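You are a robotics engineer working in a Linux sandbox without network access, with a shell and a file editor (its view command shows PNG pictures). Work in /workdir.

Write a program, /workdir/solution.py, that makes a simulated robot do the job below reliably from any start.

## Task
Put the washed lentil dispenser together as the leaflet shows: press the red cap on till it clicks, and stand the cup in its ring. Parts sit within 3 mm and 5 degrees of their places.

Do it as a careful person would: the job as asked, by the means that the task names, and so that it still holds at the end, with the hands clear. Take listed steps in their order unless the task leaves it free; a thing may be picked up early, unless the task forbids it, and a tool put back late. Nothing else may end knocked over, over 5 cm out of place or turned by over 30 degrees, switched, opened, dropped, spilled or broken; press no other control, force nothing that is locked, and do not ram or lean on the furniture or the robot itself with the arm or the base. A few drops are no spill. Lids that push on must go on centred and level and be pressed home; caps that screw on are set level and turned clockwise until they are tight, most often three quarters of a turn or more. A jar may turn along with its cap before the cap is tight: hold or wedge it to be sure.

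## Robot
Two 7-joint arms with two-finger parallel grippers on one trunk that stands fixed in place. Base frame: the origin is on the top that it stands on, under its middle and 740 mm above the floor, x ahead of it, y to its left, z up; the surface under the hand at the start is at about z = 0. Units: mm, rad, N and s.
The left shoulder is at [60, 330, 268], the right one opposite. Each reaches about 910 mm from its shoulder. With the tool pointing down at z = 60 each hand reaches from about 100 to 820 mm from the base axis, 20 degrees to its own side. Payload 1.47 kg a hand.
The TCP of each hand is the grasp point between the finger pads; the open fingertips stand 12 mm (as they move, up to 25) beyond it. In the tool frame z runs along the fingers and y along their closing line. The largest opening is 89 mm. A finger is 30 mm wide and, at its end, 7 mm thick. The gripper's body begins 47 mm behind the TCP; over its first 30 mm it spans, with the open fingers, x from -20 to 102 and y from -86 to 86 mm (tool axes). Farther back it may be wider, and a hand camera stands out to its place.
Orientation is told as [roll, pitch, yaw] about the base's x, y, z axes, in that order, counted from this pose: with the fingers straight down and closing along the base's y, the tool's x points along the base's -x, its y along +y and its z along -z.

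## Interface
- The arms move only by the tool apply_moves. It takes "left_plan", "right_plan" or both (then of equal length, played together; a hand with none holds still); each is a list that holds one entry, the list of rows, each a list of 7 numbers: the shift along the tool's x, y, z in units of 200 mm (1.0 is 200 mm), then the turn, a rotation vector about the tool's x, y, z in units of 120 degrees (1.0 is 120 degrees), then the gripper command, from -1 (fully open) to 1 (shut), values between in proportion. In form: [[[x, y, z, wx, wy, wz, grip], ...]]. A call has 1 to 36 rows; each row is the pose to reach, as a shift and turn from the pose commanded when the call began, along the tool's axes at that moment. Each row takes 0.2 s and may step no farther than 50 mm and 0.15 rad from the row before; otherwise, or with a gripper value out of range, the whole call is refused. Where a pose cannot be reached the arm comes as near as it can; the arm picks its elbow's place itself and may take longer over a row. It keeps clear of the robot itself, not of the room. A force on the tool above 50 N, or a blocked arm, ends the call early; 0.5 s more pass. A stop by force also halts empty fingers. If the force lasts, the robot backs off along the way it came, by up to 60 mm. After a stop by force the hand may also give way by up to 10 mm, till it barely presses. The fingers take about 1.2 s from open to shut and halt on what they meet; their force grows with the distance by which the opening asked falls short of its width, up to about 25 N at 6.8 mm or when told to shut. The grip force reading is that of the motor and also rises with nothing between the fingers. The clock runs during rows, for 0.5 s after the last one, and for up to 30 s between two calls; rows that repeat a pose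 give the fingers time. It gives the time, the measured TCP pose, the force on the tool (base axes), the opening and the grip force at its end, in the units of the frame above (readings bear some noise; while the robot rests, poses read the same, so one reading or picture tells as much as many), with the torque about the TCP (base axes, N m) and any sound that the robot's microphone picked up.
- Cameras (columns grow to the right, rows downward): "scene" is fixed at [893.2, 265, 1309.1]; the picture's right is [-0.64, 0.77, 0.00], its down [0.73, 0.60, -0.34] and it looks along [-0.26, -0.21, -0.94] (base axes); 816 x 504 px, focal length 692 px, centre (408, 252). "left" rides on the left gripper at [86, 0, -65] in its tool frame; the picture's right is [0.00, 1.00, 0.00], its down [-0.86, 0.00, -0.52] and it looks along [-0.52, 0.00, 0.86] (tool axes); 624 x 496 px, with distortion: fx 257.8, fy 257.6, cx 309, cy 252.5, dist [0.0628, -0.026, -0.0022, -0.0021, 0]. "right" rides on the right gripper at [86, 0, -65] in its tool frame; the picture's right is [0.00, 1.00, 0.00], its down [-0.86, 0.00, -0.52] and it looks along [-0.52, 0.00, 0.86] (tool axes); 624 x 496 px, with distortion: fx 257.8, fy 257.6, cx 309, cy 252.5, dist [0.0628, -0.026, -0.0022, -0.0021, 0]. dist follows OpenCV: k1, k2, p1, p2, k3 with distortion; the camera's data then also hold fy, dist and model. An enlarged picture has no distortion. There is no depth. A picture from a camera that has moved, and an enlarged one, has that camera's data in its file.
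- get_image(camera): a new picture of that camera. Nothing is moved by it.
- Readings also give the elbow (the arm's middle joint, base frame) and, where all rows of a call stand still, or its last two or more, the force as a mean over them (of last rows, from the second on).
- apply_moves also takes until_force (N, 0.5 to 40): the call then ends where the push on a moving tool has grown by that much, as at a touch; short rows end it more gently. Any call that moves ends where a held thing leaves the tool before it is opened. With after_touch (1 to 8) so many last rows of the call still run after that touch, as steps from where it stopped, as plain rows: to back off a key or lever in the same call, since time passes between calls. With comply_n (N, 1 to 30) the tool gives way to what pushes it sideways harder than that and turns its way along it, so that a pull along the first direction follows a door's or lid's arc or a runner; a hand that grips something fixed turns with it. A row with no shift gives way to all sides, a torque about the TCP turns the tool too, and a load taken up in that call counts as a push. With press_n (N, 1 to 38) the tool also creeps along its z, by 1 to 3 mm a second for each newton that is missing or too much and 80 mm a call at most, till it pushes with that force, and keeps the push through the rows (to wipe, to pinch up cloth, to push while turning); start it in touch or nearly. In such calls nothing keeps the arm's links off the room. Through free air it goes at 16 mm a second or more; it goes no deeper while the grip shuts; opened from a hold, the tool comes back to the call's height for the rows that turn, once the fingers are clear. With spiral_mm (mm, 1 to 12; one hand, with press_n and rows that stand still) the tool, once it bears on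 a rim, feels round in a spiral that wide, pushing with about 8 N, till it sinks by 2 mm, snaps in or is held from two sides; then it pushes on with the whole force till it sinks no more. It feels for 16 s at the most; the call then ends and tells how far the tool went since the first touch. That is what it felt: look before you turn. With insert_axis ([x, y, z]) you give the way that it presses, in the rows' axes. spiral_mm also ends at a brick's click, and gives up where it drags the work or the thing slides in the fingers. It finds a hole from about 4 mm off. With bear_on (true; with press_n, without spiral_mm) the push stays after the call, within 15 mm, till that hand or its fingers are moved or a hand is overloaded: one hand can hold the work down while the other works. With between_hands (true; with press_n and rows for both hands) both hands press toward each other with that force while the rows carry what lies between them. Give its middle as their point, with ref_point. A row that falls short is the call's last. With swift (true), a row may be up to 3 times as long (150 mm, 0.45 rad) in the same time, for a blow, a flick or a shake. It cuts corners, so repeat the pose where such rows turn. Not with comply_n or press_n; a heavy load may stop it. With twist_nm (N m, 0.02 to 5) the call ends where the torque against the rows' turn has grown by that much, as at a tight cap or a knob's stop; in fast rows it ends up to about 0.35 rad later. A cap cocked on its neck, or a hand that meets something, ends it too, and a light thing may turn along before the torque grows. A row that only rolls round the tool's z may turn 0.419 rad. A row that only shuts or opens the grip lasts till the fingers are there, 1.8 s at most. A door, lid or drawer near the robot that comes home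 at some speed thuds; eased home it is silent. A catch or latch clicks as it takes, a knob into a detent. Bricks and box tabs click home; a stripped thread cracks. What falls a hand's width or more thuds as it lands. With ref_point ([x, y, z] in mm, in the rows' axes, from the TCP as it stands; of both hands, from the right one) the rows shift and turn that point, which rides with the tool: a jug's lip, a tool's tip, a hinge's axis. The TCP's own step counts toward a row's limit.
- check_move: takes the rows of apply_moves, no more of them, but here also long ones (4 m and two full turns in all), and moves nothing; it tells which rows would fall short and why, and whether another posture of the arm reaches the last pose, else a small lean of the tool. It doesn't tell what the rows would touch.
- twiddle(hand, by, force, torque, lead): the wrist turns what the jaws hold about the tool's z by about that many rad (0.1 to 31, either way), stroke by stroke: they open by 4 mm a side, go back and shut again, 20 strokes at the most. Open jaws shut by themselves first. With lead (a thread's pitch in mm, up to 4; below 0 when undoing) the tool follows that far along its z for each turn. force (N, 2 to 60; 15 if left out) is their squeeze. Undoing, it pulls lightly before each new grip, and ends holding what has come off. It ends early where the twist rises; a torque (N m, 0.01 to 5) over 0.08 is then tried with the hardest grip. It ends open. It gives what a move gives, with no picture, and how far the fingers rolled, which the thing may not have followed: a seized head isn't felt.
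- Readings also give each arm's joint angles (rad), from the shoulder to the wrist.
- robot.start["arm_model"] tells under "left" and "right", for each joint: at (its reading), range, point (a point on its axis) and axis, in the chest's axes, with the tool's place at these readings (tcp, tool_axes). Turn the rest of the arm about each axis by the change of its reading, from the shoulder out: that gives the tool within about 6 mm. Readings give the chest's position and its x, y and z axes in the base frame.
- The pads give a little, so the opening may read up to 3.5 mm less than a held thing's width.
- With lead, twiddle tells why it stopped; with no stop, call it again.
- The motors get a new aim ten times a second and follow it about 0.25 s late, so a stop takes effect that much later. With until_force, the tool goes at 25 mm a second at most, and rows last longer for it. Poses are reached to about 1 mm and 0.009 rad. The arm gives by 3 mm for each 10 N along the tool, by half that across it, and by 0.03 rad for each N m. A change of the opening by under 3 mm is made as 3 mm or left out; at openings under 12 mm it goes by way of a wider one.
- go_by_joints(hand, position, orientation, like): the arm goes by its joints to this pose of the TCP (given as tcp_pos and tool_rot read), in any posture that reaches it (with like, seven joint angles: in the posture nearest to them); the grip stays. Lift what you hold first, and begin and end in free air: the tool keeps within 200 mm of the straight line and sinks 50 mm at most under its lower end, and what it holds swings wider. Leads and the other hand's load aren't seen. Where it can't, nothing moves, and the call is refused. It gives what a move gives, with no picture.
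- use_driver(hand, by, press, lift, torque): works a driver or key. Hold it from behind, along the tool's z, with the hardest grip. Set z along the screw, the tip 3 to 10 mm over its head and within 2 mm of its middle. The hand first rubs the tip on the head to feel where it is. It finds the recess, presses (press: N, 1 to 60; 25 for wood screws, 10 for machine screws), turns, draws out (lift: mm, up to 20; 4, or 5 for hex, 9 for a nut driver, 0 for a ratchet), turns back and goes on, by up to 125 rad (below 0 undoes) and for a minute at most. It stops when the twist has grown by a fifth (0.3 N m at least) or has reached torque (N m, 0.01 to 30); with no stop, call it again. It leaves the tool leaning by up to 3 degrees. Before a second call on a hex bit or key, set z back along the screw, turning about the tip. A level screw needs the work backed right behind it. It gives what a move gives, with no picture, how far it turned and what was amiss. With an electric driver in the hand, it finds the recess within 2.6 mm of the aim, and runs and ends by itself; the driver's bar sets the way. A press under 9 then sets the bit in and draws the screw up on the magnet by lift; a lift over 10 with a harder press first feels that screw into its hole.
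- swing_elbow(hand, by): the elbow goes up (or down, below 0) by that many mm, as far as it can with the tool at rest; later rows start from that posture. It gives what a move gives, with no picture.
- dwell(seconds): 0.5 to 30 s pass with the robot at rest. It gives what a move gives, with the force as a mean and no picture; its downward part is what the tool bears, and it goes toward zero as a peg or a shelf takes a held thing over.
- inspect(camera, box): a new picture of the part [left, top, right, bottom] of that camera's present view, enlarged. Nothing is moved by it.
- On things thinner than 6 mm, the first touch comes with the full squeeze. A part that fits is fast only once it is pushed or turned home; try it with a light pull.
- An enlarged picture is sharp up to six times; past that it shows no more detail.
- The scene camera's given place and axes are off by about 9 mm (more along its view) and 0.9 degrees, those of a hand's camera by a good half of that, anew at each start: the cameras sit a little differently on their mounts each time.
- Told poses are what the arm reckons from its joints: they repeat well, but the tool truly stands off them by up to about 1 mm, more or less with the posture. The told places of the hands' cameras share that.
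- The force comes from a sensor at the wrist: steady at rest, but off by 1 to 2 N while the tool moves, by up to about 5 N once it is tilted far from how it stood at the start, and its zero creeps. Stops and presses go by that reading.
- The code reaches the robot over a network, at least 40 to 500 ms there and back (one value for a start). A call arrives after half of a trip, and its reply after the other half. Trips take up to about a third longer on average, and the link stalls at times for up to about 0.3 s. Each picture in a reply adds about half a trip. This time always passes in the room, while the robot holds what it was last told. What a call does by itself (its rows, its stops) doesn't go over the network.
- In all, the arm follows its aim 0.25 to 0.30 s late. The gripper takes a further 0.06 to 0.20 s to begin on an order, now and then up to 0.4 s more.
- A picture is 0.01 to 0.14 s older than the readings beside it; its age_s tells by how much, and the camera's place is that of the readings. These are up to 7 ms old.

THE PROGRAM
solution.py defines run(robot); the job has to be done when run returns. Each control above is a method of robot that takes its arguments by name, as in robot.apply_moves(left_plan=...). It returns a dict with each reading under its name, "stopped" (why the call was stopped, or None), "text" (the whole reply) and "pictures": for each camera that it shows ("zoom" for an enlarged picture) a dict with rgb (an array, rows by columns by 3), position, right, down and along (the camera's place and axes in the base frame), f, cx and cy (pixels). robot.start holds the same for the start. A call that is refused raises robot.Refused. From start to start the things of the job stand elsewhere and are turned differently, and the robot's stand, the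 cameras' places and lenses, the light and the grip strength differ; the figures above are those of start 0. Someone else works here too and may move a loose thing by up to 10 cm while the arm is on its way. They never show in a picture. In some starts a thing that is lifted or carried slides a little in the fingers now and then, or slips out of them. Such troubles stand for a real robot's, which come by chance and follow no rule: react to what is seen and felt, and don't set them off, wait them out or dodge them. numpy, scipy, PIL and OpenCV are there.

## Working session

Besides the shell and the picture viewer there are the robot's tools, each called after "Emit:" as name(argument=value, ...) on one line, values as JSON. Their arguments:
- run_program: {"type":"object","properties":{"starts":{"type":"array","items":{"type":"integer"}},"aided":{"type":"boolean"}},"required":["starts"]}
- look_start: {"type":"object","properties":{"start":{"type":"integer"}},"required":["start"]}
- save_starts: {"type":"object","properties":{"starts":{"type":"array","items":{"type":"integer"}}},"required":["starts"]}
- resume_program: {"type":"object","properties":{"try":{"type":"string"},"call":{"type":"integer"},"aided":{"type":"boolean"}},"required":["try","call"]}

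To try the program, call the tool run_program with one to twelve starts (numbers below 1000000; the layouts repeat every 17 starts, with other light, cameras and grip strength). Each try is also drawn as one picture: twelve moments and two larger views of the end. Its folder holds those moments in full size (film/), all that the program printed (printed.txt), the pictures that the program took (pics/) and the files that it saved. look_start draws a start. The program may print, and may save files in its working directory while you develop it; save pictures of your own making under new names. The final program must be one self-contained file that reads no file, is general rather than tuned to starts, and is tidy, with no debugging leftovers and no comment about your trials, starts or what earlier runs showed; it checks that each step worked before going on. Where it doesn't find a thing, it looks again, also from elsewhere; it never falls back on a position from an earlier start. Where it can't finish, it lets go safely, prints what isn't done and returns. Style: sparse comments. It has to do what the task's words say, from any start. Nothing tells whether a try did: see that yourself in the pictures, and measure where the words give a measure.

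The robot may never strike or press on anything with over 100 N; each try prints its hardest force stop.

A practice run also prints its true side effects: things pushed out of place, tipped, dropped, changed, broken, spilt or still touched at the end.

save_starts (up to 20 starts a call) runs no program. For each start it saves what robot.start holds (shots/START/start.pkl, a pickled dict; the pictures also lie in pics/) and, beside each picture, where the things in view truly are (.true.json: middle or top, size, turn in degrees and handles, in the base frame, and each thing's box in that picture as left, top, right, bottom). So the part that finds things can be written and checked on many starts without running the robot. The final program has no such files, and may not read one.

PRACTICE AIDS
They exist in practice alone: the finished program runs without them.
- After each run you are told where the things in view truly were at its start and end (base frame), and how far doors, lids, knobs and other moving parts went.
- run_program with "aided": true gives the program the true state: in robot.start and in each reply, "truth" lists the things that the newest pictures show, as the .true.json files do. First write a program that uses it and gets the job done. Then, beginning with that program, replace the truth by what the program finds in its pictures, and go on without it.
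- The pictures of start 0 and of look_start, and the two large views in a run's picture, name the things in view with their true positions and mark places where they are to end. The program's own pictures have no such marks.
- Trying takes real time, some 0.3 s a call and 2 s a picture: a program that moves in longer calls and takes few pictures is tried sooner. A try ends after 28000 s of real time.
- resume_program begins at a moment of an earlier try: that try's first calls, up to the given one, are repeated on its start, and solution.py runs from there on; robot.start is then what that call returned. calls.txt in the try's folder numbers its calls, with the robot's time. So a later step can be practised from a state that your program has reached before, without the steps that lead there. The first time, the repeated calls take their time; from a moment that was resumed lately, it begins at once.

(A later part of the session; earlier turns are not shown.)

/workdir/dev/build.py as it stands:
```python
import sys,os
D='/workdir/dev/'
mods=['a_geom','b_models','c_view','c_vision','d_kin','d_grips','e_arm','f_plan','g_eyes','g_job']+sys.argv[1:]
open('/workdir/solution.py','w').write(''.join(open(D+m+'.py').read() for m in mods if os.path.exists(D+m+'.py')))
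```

```bash
cd /workdir/dev && cat g_eyes.py && python build.py x_log && ls -la resume.pkl
```

```text
# ---------------------------------------------------------------- looking

LIKELY, POSSIBLE = 0.3, 0.22
NO_MATCH = Match(None, POSSIBLE, 0, None)
STEEP = 200
STAR = np.r_[np.eye(3), -np.eye(3)]


def around(name, T, margin=12.0):
    """Corners of a box round the thing."""
    shape = SHAPES[name]
    return apply(T, list(product(*zip(shape.low - margin, shape.high + margin))))


class Eyes:
    """Keeps the places of things up to date with the hands' cameras."""

    def __init__(self, world, arms):
        self.world, self.places, self.arms = world, world.places, arms

    def arm_for(self, point):
        arm = min(self.arms, key=lambda arm: norm(point - arm.chain.shoulder) + 1000 * bool(arm.held))
        arm.other.park()
        return arm

    def from_two_sides(self, arm, centre, distances, extent):
        views = []
        for sides in ((-17, 0, 17), (17, 34, 0)):
            arm.visit([arm.aimed(downward(azimuth, pitch, side * arm.outward), centre, distance) for side in sides
                       for azimuth in (0, arm.azimuth(centre)) for distance in distances for pitch in (31, 38, 15)])
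            views.append(arm.look(centre + extent))
        return views

    def overview(self, arm, centre):
        """Two wide pictures of the table round a point, and then six close ones."""
        views = self.from_two_sides(arm, centre, (520, 450), square(230, 350, 0))
        return views + [arm.look(centre + (x, y, 0) + square(110, 120, 0)) for x in (-105, 105) for y in (-225, 0, 225)]

    def from_all_round(self, arm, points):
        """Four pictures that hold these points."""
        arm.other.park()
        middle, views = (points.min(0) + points.max(0)) / 2, []
        for swing, pitch, side in ((0, 40, 0), (100, 0, 0), (0, 5, 22), (-100, 0, 0)):
            azimuth = arm.azimuth(middle) + swing
            with suppress(NoWay):
                arm.visit([arm.aimed(downward(azimuth + extra, pitch + lean, side), middle, distance)
                           for lean in (0, 15) for distance in (330, 380, 430) for extra in (0, 15, -15, -0.3 * swing)])
            views.append(arm.look(points))
        return views

    def best_match(self, name, spot, views, upset=False):
        """The best match round a spot; it counts for less if hardly seen or within another part."""
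        match = best_match(name, spot, views, self.world.covers(pose(spot)), upset)
        if name in SEATS and self.world.room(load_balls(name, match.T), set(SHAPES) - {"leaflet", "stand"}) < -10:
            return NO_MATCH
        within = any(SHAPES[other].beyond(apply(inv(T) @ match.T, SHAPES[name].centre)) == 0
                     for other, T in self.places.items() if other in SEATS and other != name)
        doubt = min(1, match.seen / 0.8) * (0.7 if within else 1)
        return match._replace(quality=match.quality * (doubt if name in SEATS else 1))

    def close_match(self, name, spot):
        """The best match round a spot in two new pictures from close by."""
        extent = (SHAPES[name].radius + KINDS[name].span) * STAR
        try:
            views = self.from_two_sides(self.arm_for(spot), spot, (290, 350, 410), extent)
        except NoWay:
            return NO_MATCH
        return best(self.best_match(name, spot, views, upset) for upset in {False, bool(KINDS[name].upset)})

    def pick_out(self, name, overviews):
        """The best match among the spots of the thing's colour; doubtful ones get a closer look."""
        sure, tried = KINDS[name].sure, []
        spots = [ranked for views in overviews for ranked in enumerate(colour_spots(name, views[:2], self.places))]
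        for rank, spot in sorted(spots, key=lambda ranked: ranked[0]):
            views = [view for views in overviews for view in views if view.shows(spot[None])[0]][-4:]
            match = self.best_match(name, spot, views)
            if match.quality > sure:
                return match
            tried.append((match.quality - 0.1 * rank, match, spot))
        found = best([NO_MATCH] + [match for _, match, _ in tried])
        for _, _, spot in sorted(tried, key=lambda one: -one[0])[:3 * (name in SEATS)]:
            if found.quality < sure:
                found = best([found, self.close_match(name, spot)])
        return found

    def search(self, name):
        """Finds a thing anew: at its last place, round that place, then all over the table."""
        last = spot = apply(self.places.get(name, at(480)), SHAPES[name].centre)
        found = NO_MATCH
        for _ in range(4 * (name in SEATS)):
            found = best([found, self.close_match(name, spot)])
            if found.T is None or norm(apply(found.T, SHAPES[name].centre) - spot) < 15:
                break
            spot = apply(found.T, SHAPES[name].centre)
        for x, y in (np.clip(last[:2], (420, -400), (560, 400)), (530, 290), (530, -290), (400, 0)):
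            if found.quality < KINDS[name].sure - 0.05:
                centre = np.array([x, y, 20.0])
                with suppress(NoWay):
                    found = best([found, self.pick_out(name, [self.overview(self.arm_for(centre), centre)])])
        if found.T is None:
            raise Missing(name, "is nowhere to be seen")
        self.world.put(name, found.T)
        if name + " rest" not in self.places:
            self.note_rest(name)

    def survey(self):
        centres = [np.array([530, 290 * arm.outward, 20.0]) for arm in self.arms]
        overviews = [self.overview(self.arm_for(centre), centre) for centre in centres]
        self.note("stand", best(self.pick_out("stand", [views]) for views in overviews))
        if "stand" not in self.places:
            self.search("stand")
        for arm, views in list(zip(self.arms, overviews))[::-1]:
            self.calibrate(arm)
            for view in views:
                view.T = view.told @ arm.correction
        for name, centre, pitches in (("leaflet", (190, 0, 130), (-15, 0)), ("basket", (305, -590, 80), (10, 20))):
            arm.visit([arm.aimed(downward(azimuth, pitch), centre, distance)
                       for distance in (500, 450) for pitch in pitches for azimuth in (0, -30, 30, 60, -60)])
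            self.note(name, best_match(name, np.array(centre), [arm.look(centre + 270 * STAR)], {}))
        for name in ("sieve", "wheel", "cup", "cap", "tray", "axle", "lid", "housing", "hopper"):
            self.note(name, self.pick_out(name, overviews))
        for arm, views in zip(self.arms, overviews):
            self.note(f"{arm.side} board", self.pick_out(f"{arm.side} board", [views[:2]]))

    def note(self, name, match):
        if match.quality > POSSIBLE:
            self.places[name] = match.T
            self.note_rest(name)

    def note_rest(self, name):
        """The small parts lie in rests, which the fingers have to keep clear of."""
        if name + " rest" in SHAPES:
            T = self.places[name]
            self.places[name + " rest"] = pose(T[:3, 3]) @ turn(Z, heading(T[:3, 0]))

    def calibrate(self, arm):
        """Measures how the hand's camera sits on its mount, from four views of the stand."""
        stand = self.places["stand"]
        views = self.from_all_round(arm, around("stand", stand, 20))
        for mm, degrees in ((11, 2), (4, 1), (2.5, 0.7), (1.5, 0.5)):
            matches = [fit("stand", stand, [view], {}, mm, degrees) for view in views]
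            correction, stand = mount_correction(views, matches)
            for view in views:
                view.T = view.told @ correction
        if not all(match.quality > LIKELY and near(match.T, stand, 3, 1) for match in matches):
            raise Setback("the views of the stand disagree")
        arm.correction, self.places["stand"] = correction, stand

    def review(self):
        """Looks the dispenser over, and gives the fitted parts that have left their places."""
        stand, gone = self.places["stand"], []
        points = np.concatenate([around(name, self.places[name]) for name in ("stand", *self.world.fitted)])
        views = self.from_all_round(self.arm_for(points.mean(0)), points)
        self.world.put("stand", fit("stand", stand, views, self.world.covers(stand), 2, 2).T)
        for name in self.world.fitted:
            guess = self.places[name]
            covers = {other: T for other, T in self.world.covers(guess).items() if other not in gone}
            match, *slid_out = (fit(name, guess @ at(y=-out), views, covers, 2, 2)
                                for out in range(0, 110 if name == "tray" else 1, 7))
            least = max([0.18] + [0.7 * rival.quality for rival in slid_out])
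            hidden = match.seen < 0.4 or (name == "wheel" and "axle" in self.world.fitted)
            if (match.quality < least and not hidden) or (name == "cup" and "tray" in gone):
                gone.append(name)
        return gone

    def match(self, arm, name, guess, views, *slack):
        covers = self.world.covers(guess) | ({arm.held: arm.T @ arm.hold} if arm.held else {})
        return fit(name, guess, views, covers, *slack)

    def see(self, arm, name, guess, mm, degrees, views=None):
        """The pose of a thing that should be near the guess."""
        match = self.match(arm, name, guess, views or [arm.look(around(name, guess))], mm, degrees)
        if match.quality < 0.7 * KINDS[name].sure:
            raise Missing(name)
        return match.T

    def watch(self, arm, name, guess, views):
        """Adds a picture to the views of a part that should lie still, and measures it in all of them."""
        views.append(arm.look(around(name, guess)))
        if len(views) > 1:
            self.see(arm, name, guess, 2, 2, views[-1:])
        T = self.places[name] = self.see(arm, name, guess, 4, 4, views)
        if not near(T, guess, 10, 15):
            raise Setback(f"the {name} has moved")
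        return T

    def see_held(self, arm, view=None):
        """Measures how the part sits between the fingers; if it matches worse than before, it may have slid."""
        def credit(match):
            shift = apply(match.T - guess, SHAPES[name].centre)
            return match.quality * np.sqrt(match.seen) * np.exp(-(norm(shift) / 30) ** 2)

        if arm.gap < 1:
            raise Setback(f"the {arm.held} has slipped out")
        if arm.pinch.blind:
            return
        name, guess, axes = arm.held, arm.T @ arm.settled_hold, arm.T[:3, :3]
        mm, degrees = np.array([[5, 2.5, 5], [3, 8, 3]])
        wide = None if view else arm.look(around(name, guess, 20))
        share, slid = 0.3 if view else 0.5, None
        match = self.match(arm, name, guess, [view or wide], share * mm, share * degrees, axes)
        if match.quality < 0.8 * arm.clarity:
            wide = wide or arm.look(around(name, guess, 20))
            slides = [at(z=-drop) @ arm.T @ turn(Y, swing) @ arm.settled_hold
                      for drop in (0, 5, 10) for swing in (0, -9, 9, -18, 18)]
            slid = max((self.match(arm, name, T, [wide], 0.6 * mm, 0.6 * degrees, axes) for T in slides), key=credit)
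            if slid.quality > 1.2 * match.quality and slid.seen > 0.12:
                match = slid
        if match.quality < POSSIBLE:
            raise Fumbled(f"the {name} cannot be made out in the hand")
        arm.hold, arm.clarity = inv(arm.T) @ match.T, match.quality
        if match is slid or not view:
            arm.settled_hold = arm.hold
        if match is slid and not near(match.T, guess, 4, 4):
            raise Setback(f"the {name} has slid in the fingers")

    def see_stand(self, arm, views=None):
        """Notes the stand's place; a view of little of it, or from low down, only tells whether it has stayed."""
        guess = self.places["stand"]
        views = views or [arm.look(around("stand", guess))]
        stayed, moved = (self.match(arm, "stand", guess, views, (mm, mm, 0.1), (0.03, 0.03, 0.6 * mm))
                         for mm in (0.5, 5))
        match = moved if moved.quality > (1.2 if len(views) == 1 else 1) * stayed.quality else stayed
        if match.seen > 0.05 and (match.quality < POSSIBLE or not near(match.T, guess, 10, 4)):
            raise Missing("stand")
        if match.seen > 0.15 and views[0].eye[2] > STEEP:
            self.world.put("stand", match.T)

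    def see_mate(self, arm, name, views):
        """The part's seat, going by the thing it goes on as far as that is in plain view."""
        mate = SEATS[name].mate
        tilt, least = (0.1, 0.15) if mate == "stand" else (0.3, 0.07)
        match = self.match(arm, mate, self.places[mate], views, (1.5, 1.5, 0.4), (tilt, tilt, 1.5))
        if match.seen > 0.18 and match.quality < POSSIBLE:
            raise Missing(mate)
        plain = match.seen > least and match.quality > POSSIBLE and (mate != "stand" or views[0].eye[2] > STEEP)
        return (match.T if plain else self.places[mate]) @ SEATS[name].T

    def see_seat(self, arm):
        """Measures the held part and what it goes on in one picture, and gives the seat."""
        mate = SEATS[arm.held].mate
        view = arm.look(np.r_[around(arm.held, arm.T @ arm.hold, 6), around(mate, self.places[mate], 6)])
        self.see_held(arm, view)
        return self.see_mate(arm, arm.held, [view])

    def face(self, arm, T, bearings, pitches, distances):
        """Aims the camera at a part from one of these bearings in its own frame, if the arm can."""
        with suppress(NoWay):
            arm.visit([arm.aimed(downward(heading(T[:3, 0]) + bearing, pitch), T[:3, 3], distance)
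                       for bearing, pitch, distance in product(bearings, pitches, distances)])

    def look_over(self, arm, name):
        """Pictures of a part that has been let go, with what it sits on."""
        T, mate, views = self.places[name], SEATS[name].mate, []
        stand = around("stand", self.places["stand"])
        if name in ("tray", "cup"):
            for side in (-1, 1):
                self.face(arm, T, side * np.array([45, 70, 25, 95, 0, 120]) - 90, (-22, -10, 2), (300, 370))
                views.append(arm.look(stand))
        elif name == "lid":
            views = self.from_all_round(arm, np.r_[stand, around(name, T)])
        elif name in ("axle", "cap"):
            self.face(arm, T, (90, -90, 120, -60, 60, -120, 0, 180), (20, 35), (210,))
        self.see_stand(arm, views)
        return views or [arm.look(np.r_[around(name, T), around(mate, self.places[mate], 4)])]
-rw-r--r-- 1 agent agent 3754 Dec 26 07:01 resume.pkl
```

Emit:
resume_program(try="052_start132", call=721)

```text
start 132: the program ran to its end; ended at 1857 s after 575 calls; force stops 0; side effects: none; picture: runs/054_start132/film.png
truly, at the start (base frame, mm): dispenser stand middle [439.0, 47.0, 52.0], turned -160.0 degrees; drip tray middle [628.0, -20.0, 11.0], turned -118.0 degrees; wheel housing middle [462.0, 232.0, 49.0], turned 93.0 degrees; paddle wheel middle [458.0, 331.0, 39.0], turned 3.0 degrees; knob axle middle [543.0, 313.0, 28.0], turned 93.0 degrees; lentil hopper middle [468.0, -362.0, 55.0], turned 11.0 degrees; stone sieve middle [403.0, -214.0, 20.0], turned 91.0 degrees; hopper lid middle [602.0, -292.0, 24.0], turned -68.0 degrees; portion cup middle [650.0, 347.0, 34.0], turned -114.0 degrees; axle cap middle [592.0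, 229.0, 20.0], turned -177.0 degrees; wheel board middle [528.0, 315.0, 20.0], turned 93.0 degrees; dispenser leaflet middle [205.0, -23.0, 133.0], turned 88.0 degrees; hopper board middle [525.0, -260.0, 5.0], turned 90.0 degrees
truly, at the end (base frame, mm): dispenser stand middle [439.0, 47.0, 52.0], turned -160.0 degrees; drip tray middle [436.0, 55.0, 25.0], turned -160.0 degrees; wheel housing middle [440.0, 45.0, 129.0], turned 20.0 degrees; paddle wheel middle [440.0, 45.0, 137.0], turned 109.0 degrees; knob axle middle [435.0, 43.0, 136.0], turned 108.0 degrees; lentil hopper middle [441.0, 44.0, 205.0], turned 20.0 degrees; stone sieve middle [440.0, 50.0, 254.0], turned -161.0 degrees; hopper lid middle [442.0, 45.0, 273.0], turned 109.0 degrees; portion cup middle [432.0, 68.0, 43.0], turned -160.0 degrees; axle cap middle [476.0, 57.0, 136.0], turned 108.0 degrees; teal t-shirt middle [287.0, -554.0, 40.0], its own corners (two of the hem, then the upper outer ends) [[226.0, -580.0, 5.0], [277.0, -533.0, 5.0], [393.0, -566.0, 5.0], [311.0, -594.0, 5.0]], the middle of its top edge [302.0, -573.0, 83.0], 17% lying open; clothes basket middle [305.0, -542.0, 45.0], turned 90.0 degrees; wheel board middle [527.0, 315.0, 20.0], turned 93.0 degrees; hopper board middle [525.0, -260.0, 5.0], turned 90.0 degrees
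3 8 Setback: the cup is not where it should be.
86 8 Setback: the right arm was stopped: stopped (right hand): the held thing left the tool; th
188 8 Setback: the right arm was stopped: stopped (right hand): the held thing left the tool; th
294 8 Setback: the cup has slid in the fingers.
344 8 Setback: the cup has slipped out.
346 8 Setback: the right arm was stopped: stopped (right hand): the held thing left the tool; th
459 8 Setback: the right hand fell short: None.
490 8 Setback: the cup has slid in the fingers.
573 8 Not fitted: sieve.
calls 573 clock 1856.9 cpu 222
```

```bash
cd /workdir/dev && cat lg; W=170 ./lg 054_start132 0 600 "PLAN|PRINT|confirm|STATE|STOP|lower|centre|slides|see (sieve|lid|hopper)" | head -120; ls ../runs/054_start132 ../runs/054_start132/film | head -40
```

```text
#!/bin/bash
# lg RUN FROM TO [pattern]
awk -v a=$2 -v b=$3 '$1+0>=a && $1+0<=b' /workdir/runs/$1/log.txt | grep -E "${4:-.}" | grep -v '^[0-9]* match' | cut -c1-${W:-150}
0 PLAN cup 3.0 left cost 3.0 grip [  0.  -76.3  58.8] z [ 0.   0.4 -0.9] lean 25 DOWN None
3 PRINT Setback: the cup is not where it should be.
10 PLAN cup 7.0 left cost 4.1 grip [  0.  -76.3  58.8] z [ 0.   0.4 -0.9] lean 60 DOWN [ 421.4 -358.5    9. ]
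34 slides 0.61 0.61 0.68 0.30 0.37 0.61 0.38 0.60 0.28 0.37 0.37 0.31 0.60 0.28 0.61 -> 
57 PLAN cup 2.9 right cost 2.9 grip [  0.  -76.3  58.8] z [ 0.   0.4 -0.9] lean 25 DOWN None
82 slides 0.56 0.31 0.24 0.21 0.19 0.56 0.28 0.16 0.51 0.08 0.27 0.31 0.24 0.53 0.13 -> 
86   STOP go_by_joints stopped (right hand): the held thing left the tool; the commanded pose is now the measured one
86 PRINT Setback: the right arm was stopped: stopped (right hand): the held thing left the tool; the commanded pose is now the measured one.
111 PLAN cup inf left cost 3.5 grip [12.6  7.3 35.5] z [-0.9 -0.5 -0.1] lean 22 DOWN None
159 PLAN cup 9.0 right cost 6.1 grip [11.2  6.4 40.8] z [-0.8 -0.4 -0.5] lean 31 DOWN [ 547.9 -258.     9. ]
180 slides 0.69 0.69 0.69 0.70 0.46 0.69 0.37 0.47 0.69 0.47 0.24 0.37 0.22 0.37 0.29 -> 
188   STOP go_by_joints stopped (right hand): the held thing left the tool; the commanded pose is now the measured one
188 PRINT Setback: the right arm was stopped: stopped (right hand): the held thing left the tool; the commanded pose is now the measured one.
216 PLAN cup 8.6 right cost 5.7 grip [11.2  6.4 40.8] z [-0.8 -0.4 -0.5] lean 29 DOWN [ 579.8 -186.9    9. ]
239 slides 0.70 0.71 0.69 0.68 0.43 0.69 0.39 0.48 0.62 0.51 0.25 0.28 0.27 0.36 0.24 -> 
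256 PLAN cup 2.9 right cost 2.9 grip [  0.  -76.3  58.8] z [ 0.   0.4 -0.9] lean 25 DOWN None
278 slides 0.63 0.31 0.28 0.67 0.21 0.61 0.35 0.25 0.57 0.18 0.22 0.52 0.24 0.44 0.16 -> 
294 PRINT Setback: the cup has slid in the fingers.
311 slides 0.39 0.26 0.66 0.70 0.25 0.55 0.24 0.45 0.53 0.20 0.62 0.21 0.34 0.22 0.16 -> 
325 PLAN cup 2.9 right cost 2.9 grip [  0.  -76.3  58.8] z [ 0.   0.4 -0.9] lean 25 DOWN None
344 PRINT Setback: the cup has slipped out.
346   STOP go_by_joints stopped (right hand): the held thing left the tool; the commanded pose is now the measured one
346 PRINT Setback: the right arm was stopped: stopped (right hand): the held thing left the tool; the commanded pose is now the measured one.
360 PLAN cup 10.6 right cost 7.7 grip [-11.9   6.9  39. ] z [ 0.8 -0.5 -0.3] lean 23 DOWN [ 513.1 -219.2    9. ]
410 PLAN cup 2.9 right cost 2.9 grip [  0.  -76.3  58.8] z [ 0.   0.4 -0.9] lean 25 DOWN None
433 slides 0.64 0.33 0.20 0.50 0.14 0.64 0.34 0.23 0.51 0.09 0.23 0.33 0.18 0.60 0.11 -> 
456 lower cup True [ 0.3  0.6 -0.8]
459 PRINT Setback: the right hand fell short: None.
490 PRINT Setback: the cup has slid in the fingers.
501 slides 0.52 0.54 0.42 0.55 0.27 0.59 0.43 0.34 0.67 0.27 0.33 0.40 0.33 0.34 0.21 -> 
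510 slides 0.45 0.38 0.40 0.65 0.20 0.47 0.51 0.41 0.61 0.22 0.38 0.35 0.43 0.39 0.16 -> 
514 lower cup True [-0.2  0.9  0.8]
526 centre cup 0.9,-1.9,0|0,0,0.7
547 lower cup True [-0.7 -0.2 -0.1]
558 STATE ['tray', 'housing', 'wheel', 'axle', 'cap', 'hopper', 'sieve', 'lid', 'cup'] ('cup',)
558 confirm cup -0.5,0,0|0,0,0.4 axis -0.5,0
558 STATE ['tray', 'housing', 'wheel', 'axle', 'cap', 'hopper', 'sieve', 'lid', 'cup'] ('cup',)
558 confirm cup -0.5,0,0|0,0,0.4 axis -0.5,0
573 PRINT Not fitted: sieve.
../runs/054_start132:
calls.txt
film
film.png
log.txt
matches.pkl
o0003.jpg
o0015.jpg
o0018.jpg
o0021.jpg
o0027.jpg
o0034.jpg
o0049.jpg
o0065.jpg
o0068.jpg
o0071.jpg
o0077.jpg
o0082.jpg
o0117.jpg
o0120.jpg
o0123.jpg
o0129.jpg
o0134.jpg
o0163.jpg
o0166.jpg
o0169.jpg
o0175.jpg
o0180.jpg
o0222.jpg
o0225.jpg
o0228.jpg
o0234.jpg
o0239.jpg
o0249.jpg
o0262.jpg
o0265.jpg
o0268.jpg
o0273.jpg
o0278.jpg
o0294.jpg
```

View /workdir/runs/054_start132/film.png

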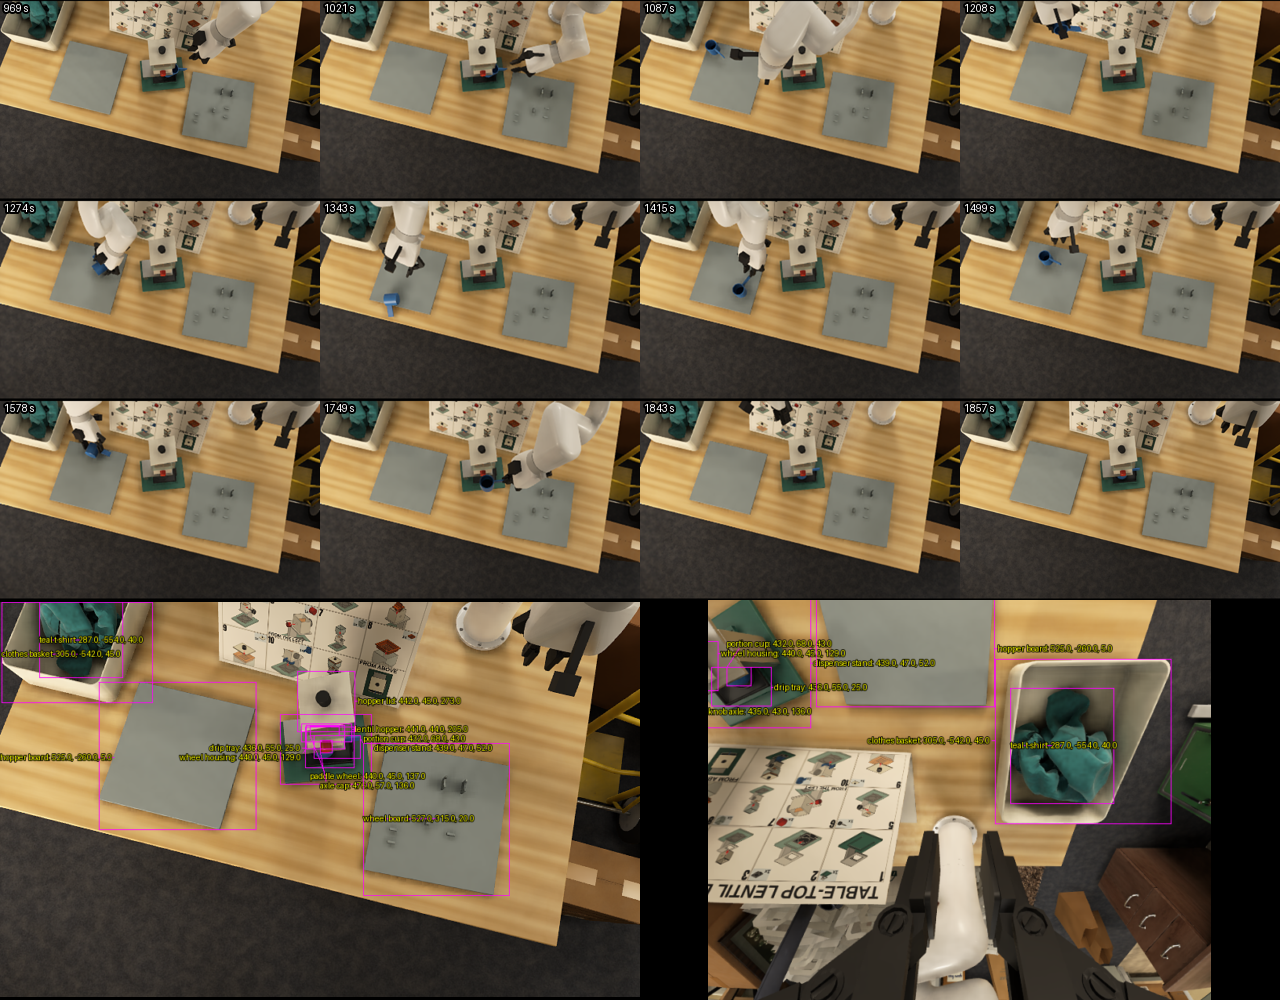

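```bash
cd /workdir/dev && W=190 ./lg 054_start132 410 575 | grep -v "^[0-9]* *slides" | head -120; cat picmap.py
```

```text
410 PLAN cup 2.9 right cost 2.9 grip [  0.  -76.3  58.8] z [ 0.   0.4 -0.9] lean 25 DOWN None
411   move right 1 {} -> 527.2,-312,179.2 F -2.2,1.2,1.5 gap 22.1 
416 see cup  q 0.72 seen 0.84 v1 d -1.8,-2.3,-1.8|-0.4,0.3,-0.3 
419 see cup  q 0.71 seen 0.83 v1 d -0.2,-0.1,0.3|0.1,0.1,0.1 
419 see cup  q 0.69 seen 1.67 v2 d 0.5,0.4,0.5|0.1,-0.1,0 
422 see cup  q 0.63 seen 0.56 v1 d -1,-0.5,0.1|-0.4,-0.5,0 
422 see cup  q 0.63 seen 2.25 v3 d 0.9,0.8,0.6|0.2,-0.2,0.1 
426   move right 12 {'until_force': 6} -> 572.6,-171.1,66.6 F -1,0.5,1.4 gap 22.1 
428 see cup  q 0.72 seen 0.50 v1 d -1.3,0.2,0.2|0.1,-0.3,-0.4 
428 see cup  q 0.60 seen 2.74 v4 d 0.4,0.3,0.2|0,-0.1,0.2 
429   move right 1 {} -> 572.9,-171.9,66.9 F -1,0.4,1.4 gap 5.2 
433 see cup held q 0.63 seen 0.18 v1 d -0.3,-0.6,1.8|0.3,0.2,-0.3 
444 see cup held q 0.66 seen 0.19 v1 d -0.5,1.2,-3.1|2.5,0.5,-0.1 
445 see stand  q 0.47 seen 0.29 v1 d 0.7,0.5,0|0,0,0.3 
445 see stand  q 0.47 seen 0.29 v1 d 1.1,-0.4,0|0,0,0.4 
447   move right 10 {'until_force': 8} -> 330.8,126.4,90.6 F -0.9,0.1,1.2 gap 4.8 
449 see cup held q 0.57 seen 0.19 v1 d 0.1,0,-0.1|0,0.1,-0.1 
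449 see stand  q 0.50 seen 0.21 v1 d 1.8,-2.8,-0.6|0,0,0.3 
450   move right 7 {'until_force': 8} -> 412.8,119.1,90 F -0.7,0.3,1.5 gap 4.8 
452 see cup held q 0.50 seen 0.20 v1 d -0.3,0,0.2|0.3,0,0 
452 see stand  q 0.46 seen 0.16 v1 d -0.5,0.9,-0.1|-0.1,0,-0.4 
456   move right 7 {'until_force': 4} -> 412.7,118.7,74.7 F -1,0.3,2.3 gap 4.8 
456 lower cup True [ 0.3  0.6 -0.8]
457   move right 1 {} -> 412.7,118.7,74.8 F -0.7,0,1.5 gap 22.8 
459 PRINT Setback: the right hand fell short: None.
469   move left 1 {} -> 350.1,340,467.9 F 0.7,0,0.3 gap 22.8 
473 see cup  q 0.66 seen 0.72 v1 d -1.4,0.4,0.4|0,0,-0.4 
476 see cup  q 0.65 seen 0.81 v1 d 0.1,0.1,-0.2|0,0.1,-0.2 
476 see cup  q 0.64 seen 1.53 v2 d 0.1,-0.1,-0.2|0,0.1,-0.1 
479 see cup  q 0.64 seen 0.59 v1 d 0,-0.8,0.1|-0.2,0.3,0.1 
479 see cup  q 0.64 seen 2.12 v3 d -0.2,0.4,0.3|0,0.1,0 
483   move left 12 {'until_force': 6} -> 412.4,116.3,77 F 0.6,-0.2,0.8 gap 22.8 
485 see cup  q 0.67 seen 0.49 v1 d -0.4,0.5,0.2|0.3,0.2,-0.1 
485 see cup  q 0.65 seen 2.61 v4 d -0.1,0.3,0.1|0.1,0,0.1 
486   move left 1 {} -> 412.5,116.6,77.1 F 0.8,-0.2,0.8 gap 4.8 
489 see cup held q 0.44 seen 0.29 v1 d -2.1,1.4,-1.9|-0.5,-0.8,0.2 
490 see_held SETBACK the cup has slid in the fingers
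490 PRINT Setback: the cup has slid in the fingers.
492   move left 1 {'until_force': 5} -> 412.4,115.9,95 F 0.6,0,0.2 gap 4.8 
493   move left 25 {'until_force': 5} -> 505.2,155.1,95.5 F 0.6,-0.1,0 gap 4.8 
501 see cup held q 0.49 seen 0.32 v1 d -0.7,0.4,0.4|0,-0.1,0.7 
502 see stand  q 0.47 seen 0.30 v1 d -1.1,-0.4,0|0,0,-0.2 
502 see stand  q 0.47 seen 0.32 v1 d -0.7,-2.2,0|0,0,-0.3 
504   move left 10 {'until_force': 8} -> 472.9,177.2,90.2 F 0.9,-0.2,0.6 gap 4.8 
506 see cup held q 0.53 seen 0.28 v1 d 0,0.2,-0.2|0.1,0.2,-0.1 
506 see stand  q 0.59 seen 0.21 v1 d -0.3,1.2,0.4|-0.1,0.1,0.2 
507   move left 7 {'until_force': 8} -> 413.2,119.2,89.3 F 1,0.1,0.2 gap 4.8 
509 see cup held q 0.41 seen 0.33 v1 d -0.1,0.1,0.2|0.4,0.1,-0.1 
510 see stand  q 0.53 seen 0.16 v1 d 1.1,-2.6,0.1|0,0,0.3 
514   move left 6 {'until_force': 4} -> 414.9,118.6,76.3 F 1.8,0,3.2 gap 4.8 
514 lower cup True [-0.2  0.9  0.8]
516   move left 1 {} -> 414.2,119.3,75.2 F 0.9,-0.6,0.6 gap 22.8 
526 see stand  q 0.46 seen 0.63 v2 d 0.3,-0.2,0.1|0,0,0 
526 see stand  q 0.46 seen 0.63 v2 d 0.3,-0.2,0.1|0,0,0 
526 see stand  q 0.48 seen 0.63 v2 d 0,0.1,0.3|-0.1,0.1,0 
526 see cup  q 0.64 seen 1.15 v2 d -0.2,1.9,-0.7|0.5,0,-0.6 
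526 see cup  q 0.62 seen 1.15 v2 d 0,-0.3,0|0,0,-0.7 
526 centre cup 0.9,-1.9,0|0,0,0.7
529 see cup  q 0.67 seen 0.74 v1 d 0.6,-1,-1|0,-0.2,-0.3 
532 see cup  q 0.68 seen 0.79 v1 d 0,-0.2,0.2|0,-0.1,0.3 
532 see cup  q 0.64 seen 1.53 v2 d 0,0.1,0.2|0,-0.1,0.2 
535 see cup  q 0.66 seen 0.59 v1 d -0.2,-0.4,0.1|-0.1,0.5,0.1 
535 see cup  q 0.65 seen 2.11 v3 d -0.2,0.4,0.2|0,0.1,0 
539   move left 12 {'until_force': 6} -> 414.1,117.7,77.4 F 0.9,-0.1,0.4 gap 22.8 
541 see cup  q 0.66 seen 0.48 v1 d -0.4,0.3,0|0.2,0.5,0 
541 see cup  q 0.65 seen 2.59 v4 d -0.1,0.1,0|0.1,0.1,0 
542   move left 1 {} -> 414.1,117.7,77.4 F 1.2,-0.2,0.5 gap 5.2 
547   move left 2 {'until_force': 4} -> 414.3,115.7,77.4 F 0.5,-0.2,0.5 gap 4.8 
547 lower cup True [-0.7 -0.2 -0.1]
548   move left 1 {} -> 414.5,115.7,76.5 F 0.6,0,0.7 gap 22.8 
558 see stand  q 0.48 seen 0.63 v2 d 0.1,-0.1,0|0,0,0 
558 see stand  q 0.48 seen 0.63 v2 d 0.1,-0.1,-0.1|0,0,0 
558 see stand  q 0.51 seen 0.63 v2 d 0,-0.3,-0.2|-0.1,0.1,0 
558 see cup  q 0.65 seen 1.13 v2 d 0,-0.7,0.2|-0.6,-0.1,0 
558 see cup  q 0.65 seen 1.12 v2 d -0.1,0.2,0|0,0,0.4 
558 STATE ['tray', 'housing', 'wheel', 'axle', 'cap', 'hopper', 'sieve', 'lid', 'cup'] ('cup',)
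558 confirm cup -0.5,0,0|0,0,0.4 axis -0.5,0
558 STATE ['tray', 'housing', 'wheel', 'axle', 'cap', 'hopper', 'sieve', 'lid', 'cup'] ('cup',)
558 confirm cup -0.5,0,0|0,0,0.4 axis -0.5,0
573 PRINT Not fitted: sieve.
573 END
import sys,glob,os,re,json
def picmap(run):
    d=f'/workdir/runs/{run}'
    calls=[l.split() for l in open(d+'/calls.txt')]
    ins=[(int(c[0]),float(c[1])) for c in calls if c[3]=='inspect']
    pics=sorted(glob.glob(d+'/pics/*_zoom.png'),key=lambda p:int(os.path.basename(p).split('_')[0]))
    assert len(ins)==len(pics),(len(ins),len(pics))
    return [(n,t,p) for (n,t),p in zip(ins,pics)]
if __name__=='__main__':
    from PIL import Image,ImageDraw
    run,a,b,out=sys.argv[1],int(sys.argv[2]),int(sys.argv[3]),sys.argv[4]
    cols=int(sys.argv[5]) if len(sys.argv)>5 else 5
    sel=[x for x in picmap(run) if a<=x[0]<=b]
    w,h=1500//cols,int(1500//cols*496/624)
    M=Image.new('RGB',(w*cols,h*((len(sel)+cols-1)//cols)))
    for k,(n,t,p) in enumerate(sel):
        i=Image.open(p).convert('RGB').resize((w,h),Image.LANCZOS)
        j=json.load(open(p[:-3]+'json'))
        ImageDraw.Draw(i).text((3,3),f'{n} {t}s',fill=(255,255,0))
        print(n,t,os.path.basename(p),[round(x) for x in j['position']],[round(x,2) for x in j['along']],round(j['f']))
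        M.paste(i,((k%cols)*w,(k//cols)*h))
    M.save(out)
```

```bash
cd /workdir/dev && head -5 ../runs/054_start132/calls.txt; wc -l ../runs/054_start132/calls.txt; ls ../runs/054_start132/pics | wc -l; ls ../runs/054_start132/pics | head; ls ../runs/054_start132/film; W=190 ./lg 054_start132 0 40 | head -50; grep -n "1[67][0-9][0-9]\.[0-9]" ../runs/054_start132/calls.txt | sed -n 1,5p
```

```text
1 3.3 s go_by_joints
2 5.7 s go_by_joints
3 7.8 s go_by_joints
4 9.9 s go_by_joints
5 11.0 s dwell
1296 ../runs/054_start132/calls.txt
214
1006_zoom.json
1006_zoom.png
1009_zoom.json
1009_zoom.png
1012_zoom.json
1012_zoom.png
1018_zoom.json
1018_zoom.png
1023_zoom.json
1023_zoom.png
00_969s.png
01_1021s.png
02_1087s.png
03_1208s.png
04_1274s.png
05_1343s.png
06_1415s.png
07_1499s.png
08_1578s.png
09_1749s.png
10_1843s.png
11_1857s.png
0 PLAN cup 3.0 left cost 3.0 grip [  0.  -76.3  58.8] z [ 0.   0.4 -0.9] lean 25 DOWN None
3 see cup  q 0.26 seen 0.79 v1 d -1.2,-4.7,0.3|-1.6,1.5,1.8 
3 PRINT Setback: the cup is not where it should be.
10 PLAN cup 7.0 left cost 4.1 grip [  0.  -76.3  58.8] z [ 0.   0.4 -0.9] lean 60 DOWN [ 421.4 -358.5    9. ]
15 see cup  q 0.73 seen 0.61 v1 d -0.1,-0.3,-0.3|-0.6,0,0.2 
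18 see cup  q 0.76 seen 0.79 v1 d 0,0,0|0.4,-0.2,-0.6 
18 see cup  q 0.72 seen 1.39 v2 d -0.4,0.2,0.2|0.2,0.2,-0.5 
21 see cup  q 0.73 seen 0.78 v1 d 0.4,0.1,-0.1|0.1,0.1,0.5 
21 see cup  q 0.68 seen 2.16 v3 d 0.1,0,0|0,0.1,0.2 
25   move left 12 {'until_force': 6} -> 392.4,152.2,36.1 F 0.6,0,0.1 gap 22.8 
27 see cup  q 0.61 seen 0.77 v1 d -0.2,-0.6,0.2|-0.8,0.3,-0.7 
27 see cup  q 0.64 seen 2.92 v4 d 0,0,0|0,0,-0.1 
28   move left 1 {} -> 392.3,152,36.1 F 0.8,0,0 gap 5.2 
29   move left 2 {'until_force': 5} -> 392.1,152.3,44 F 0.5,-0.3,-0.3 gap 4.8 
30   move left 25 {'until_force': 5} -> 463.4,223.1,44.1 F 1,-0.6,-0.2 gap 4.8 
34 see cup held q 0.61 seen 0.69 v1 d -0.4,-0.3,-0.1|0.2,-0.2,0.5 
34 slides 0.61 0.61 0.68 0.30 0.37 0.61 0.38 0.60 0.28 0.37 0.37 0.31 0.60 0.28 0.61 -> 
1122:1122 1600.6 s go_by_joints
1123:1123 1602.0 s go_by_joints
1124:1124 1603.0 s dwell
1125:1125 1603.1 s inspect
1126:1126 1604.6 s apply_moves
```

```bash
cd /workdir/dev && cat > /tmp/mm.py <<'E'
import sys,json,os
from PIL import Image,ImageDraw
run=sys.argv[1];ns=[int(x) for x in sys.argv[2].split(',')];cols=int(sys.argv[3])
w,h=1500//cols,int(1500//cols*496/624)
M=Image.new('RGB',(w*cols,h*((len(ns)+cols-1)//cols)))
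for k,n in enumerate(ns):
    i=Image.open(f'/workdir/runs/{run}/pics/{n:03d}_zoom.png').convert('RGB').resize((w,h),Image.LANCZOS)
    ImageDraw.Draw(i).text((3,3),str(n),fill=(255,255,0));M.paste(i,((k%cols)*w,(k//cols)*h))
M.save('/tmp/m.png')
E
ls ../runs/054_start132/pics | grep zoom.png | sed 's/_zoom.png//' | sort -n | tr '\n' ' '; sed -n 1165,1200p ../runs/054_start132/calls.txt
```

```text
781 784 788 793 796 800 806 813 828 845 848 851 857 862 871 875 879 883 888 892 898 901 904 910 915 938 941 945 948 951 958 963 975 979 982 985 986 987 988 989 990 991 995 999 1006 1009 1012 1018 1023 1033 1046 1049 1053 1058 1063 1079 1096 1106 1110 1115 1118 1121 1127 1135 1139 1143 1146 1155 1158 1161 1167 1173 1189 1203 1206 1209 1215 1220 1232 1233 1237 1240 1261 1264 1267 1273 1277 1278 1290 1291 1295 1298 1299 1311 1315 1318 1321 1324 1330 1343 1347 1351 1355 1359 1362 1165 1664.5 s go_by_joints
1166 1665.6 s dwell
1167 1665.7 s inspect
1168 1665.9 s inspect
1169 1667.1 s apply_moves
1170 1672.4 s apply_moves
1171 1673.5 s dwell
1172 1673.6 s inspect
1173 1677.7 s apply_moves
1174 1678.7 s dwell
1175 1678.8 s inspect
1176 1679.8 s apply_moves
1177 1680.6 s apply_moves
1178 1681.4 s apply_moves
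1179 1683.4 s apply_moves
1180 1684.6 s apply_moves
1181 1686.4 s apply_moves
1182 1688.3 s apply_moves
1183 1689.1 s apply_moves
1184 1690.0 s apply_moves
1185 1690.8 s apply_moves
1186 1691.6 s apply_moves
1187 1692.6 s apply_moves
1188 1693.7 s apply_moves
1189 1706.6 s go_by_joints
1190 1708.7 s go_by_joints
1191 1710.8 s go_by_joints
1192 1712.2 s apply_moves
1193 1714.1 s go_by_joints
1194 1716.0 s go_by_joints
1195 1717.0 s dwell
1196 1717.1 s inspect
1197 1718.0 s apply_moves
1198 1719.1 s dwell
1199 1719.2 s inspect
1200 1720.4 s apply_moves
```

```bash
cd /workdir/dev && python /tmp/mm.py 054_start132 781,784,788,1232,1233,1261,1277,1278,1311,1315,1343,1347,1351,1355,1359,1362 4
```

```text
(no output)
```

View /tmp/m.png

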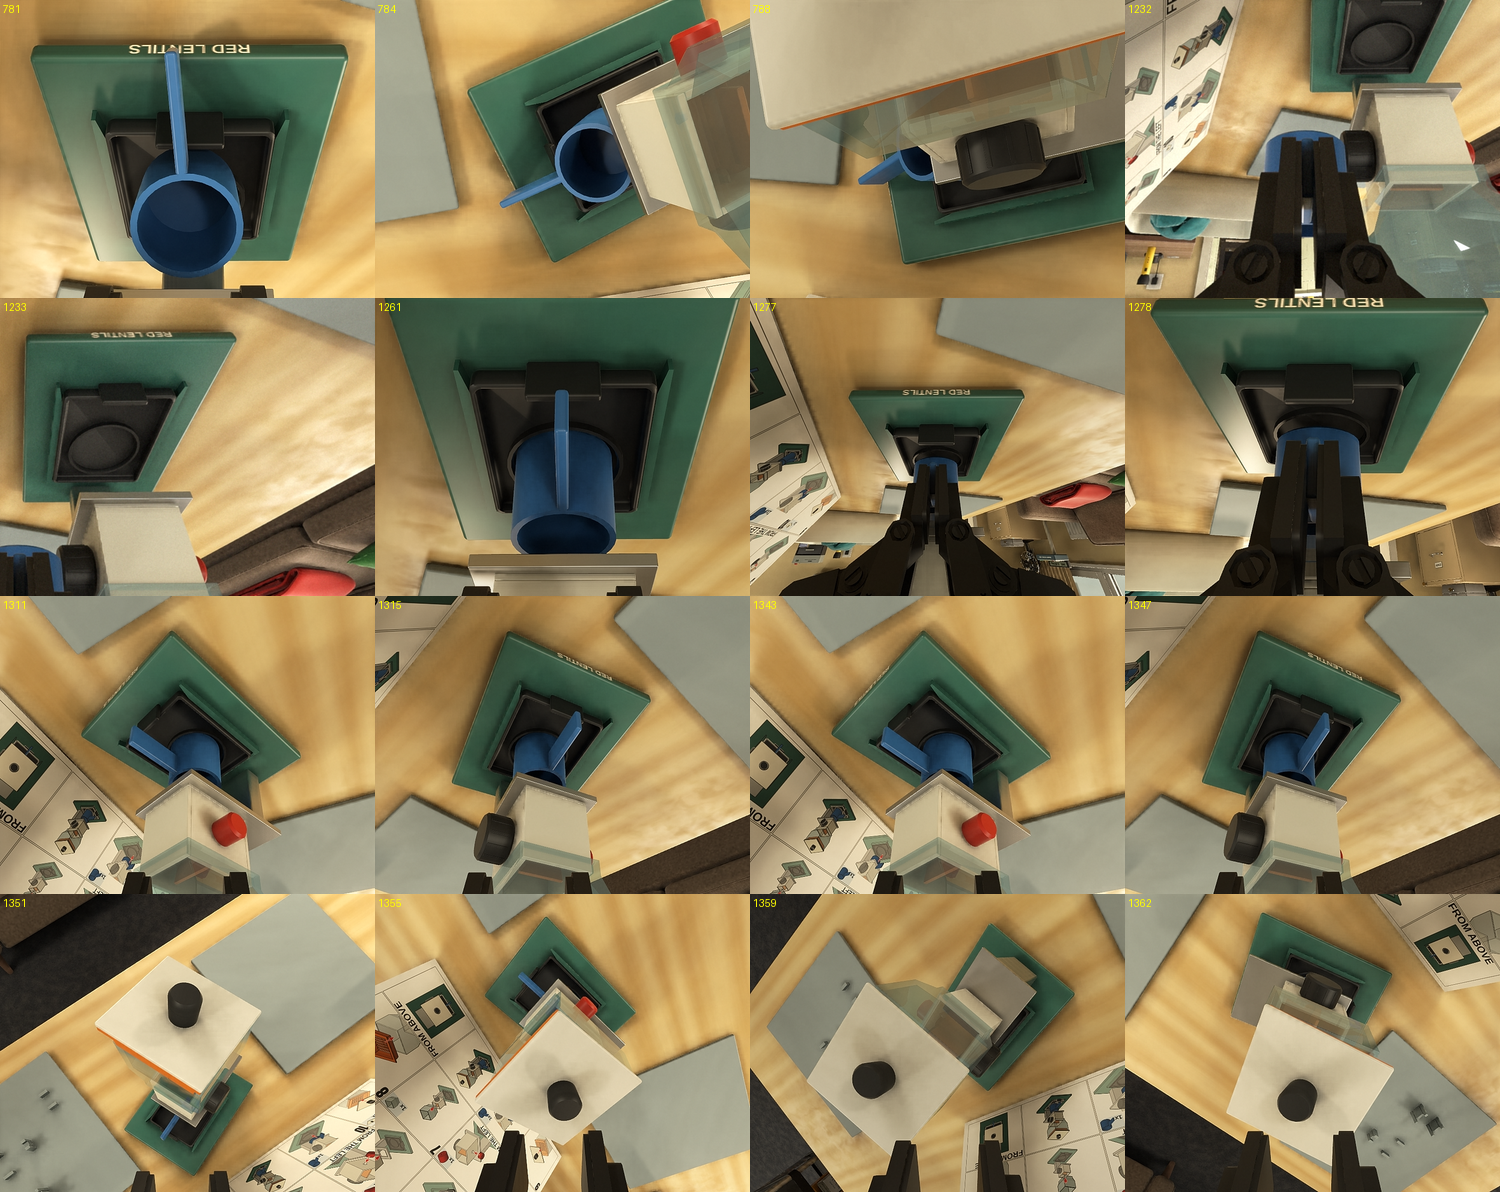

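```bash
cd /workdir/dev && cat ../runs/052_start132/printed.txt; python picmap.py 052_start132 520 725 /tmp/m.png 7
```

```text
Setback: the housing is not where it should be.
Setback: the cup has slid in the fingers.
Setback: the cup has slid in the fingers.
Setback: the cup is not where it should be.
Setback: the left hand fell short: None.
Setback: the cup has slid in the fingers.
Setback: the cup cannot be made out in the hand.
Setback: the right arm cannot get there.
Setback: the right arm cannot get there.
Setback: the right arm cannot get there.
Setback: the right arm cannot get there.
Setback: the right arm cannot get there.
Setback: the right arm cannot get there.
Setback: the right arm cannot get there.
Setback: the right arm cannot get there.
Setback: the right arm cannot get there.
Setback: the right arm cannot get there.
Setback: the right arm cannot get there.
Setback: the right arm cannot get there.
Setback: the right arm cannot get there.
Setback: the right arm cannot get there.
Setback: the right arm cannot get there.
Setback: the right arm cannot get there.
Setback: the left hand fell short: stopped in row 1 (left hand): the held thing left the tool; the commanded pose is now the measured one.
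Not fitted: housing, axle, cap, hopper, lid, cup.
524 695.5 571_zoom.png [358, 61, 409] [0.51, -0.1, -0.86] 276
525 695.7 572_zoom.png [358, 61, 409] [0.51, -0.1, -0.86] 544
528 698.6 575_zoom.png [358, 61, 410] [0.5, -0.09, -0.86] 396
531 702.4 578_zoom.png [357, 62, 364] [0.5, -0.1, -0.86] 405
544 718.3 591_zoom.png [358, -33, 449] [0.11, 0.11, -0.99] 455
548 723.2 596_zoom.png [347, 112, 449] [0.42, -0.3, -0.85] 465
551 726.8 599_zoom.png [581, 26, 436] [-0.54, -0.09, -0.84] 523
554 731.2 602_zoom.png [503, -45, 450] [-0.29, 0.42, -0.86] 509
558 748.9 606_zoom.png [354, 38, 435] [0.51, 0.04, -0.86] 616
561 751.0 609_zoom.png [356, 39, 434] [0.51, 0.04, -0.86] 608
564 753.5 612_zoom.png [354, 40, 385] [0.52, 0.03, -0.85] 481
570 760.4 618_zoom.png [355, 38, 348] [0.52, 0.04, -0.85] 341
583 776.6 632_zoom.png [357, -34, 449] [0.11, 0.11, -0.99] 461
587 781.4 636_zoom.png [347, 111, 449] [0.43, -0.3, -0.85] 465
590 785.1 639_zoom.png [582, 26, 435] [-0.54, -0.09, -0.84] 519
593 789.5 642_zoom.png [503, -44, 449] [-0.29, 0.42, -0.86] 509
599 810.6 649_zoom.png [472, 425, 197] [0.76, -0.34, -0.56] 894
602 812.9 652_zoom.png [472, 424, 165] [0.76, -0.33, -0.55] 869
605 815.4 655_zoom.png [492, 415, 122] [0.76, -0.34, -0.56] 743
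611 822.2 661_zoom.png [503, 410, 91] [0.76, -0.33, -0.56] 671
616 828.4 666_zoom.png [504, 409, 231] [0.76, -0.33, -0.56] 536
627 842.2 677_zoom.png [561, 124, 278] [-0.35, 0.41, -0.84] 490
635 852.8 686_zoom.png [493, 314, 338] [-0.29, -0.25, -0.92] 705
638 857.1 689_zoom.png [415, 155, 335] [-0.02, 0.25, -0.97] 725
641 863.2 692_zoom.png [516, 286, 311] [-0.29, -0.25, -0.92] 701
645 867.9 696_zoom.png [388, 110, 355] [0.1, 0.25, -0.96] 904
650 889.2 701_zoom.png [612, 59, 198] [-0.53, 0.64, -0.56] 892
653 891.5 705_zoom.png [613, 60, 164] [-0.53, 0.64, -0.55] 869
656 893.8 708_zoom.png [599, 76, 120] [-0.53, 0.64, -0.55] 745
662 900.6 714_zoom.png [590, 87, 90] [-0.53, 0.64, -0.56] 665
667 906.9 719_zoom.png [592, 87, 229] [-0.54, 0.64, -0.55] 529
681 921.7 733_zoom.png [436, 274, 229] [0.28, -0.78, -0.56] 543
693 936.3 745_zoom.png [428, 283, 239] [0.29, -0.76, -0.59] 588
694 936.4 746_zoom.png [428, 283, 239] [0.29, -0.76, -0.59] 591
698 944.8 751_zoom.png [426, 281, 121] [0.29, -0.76, -0.58] 435
701 950.0 754_zoom.png [368, 223, 122] [0.29, -0.76, -0.58] 336
706 953.8 759_zoom.png [368, 220, 127] [0.29, -0.75, -0.6] 334
711 957.7 764_zoom.png [366, 224, 117] [0.29, -0.77, -0.57] 331
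723 971.5 776_zoom.png [543, 264, 299] [-0.34, -0.72, -0.6] 586
```

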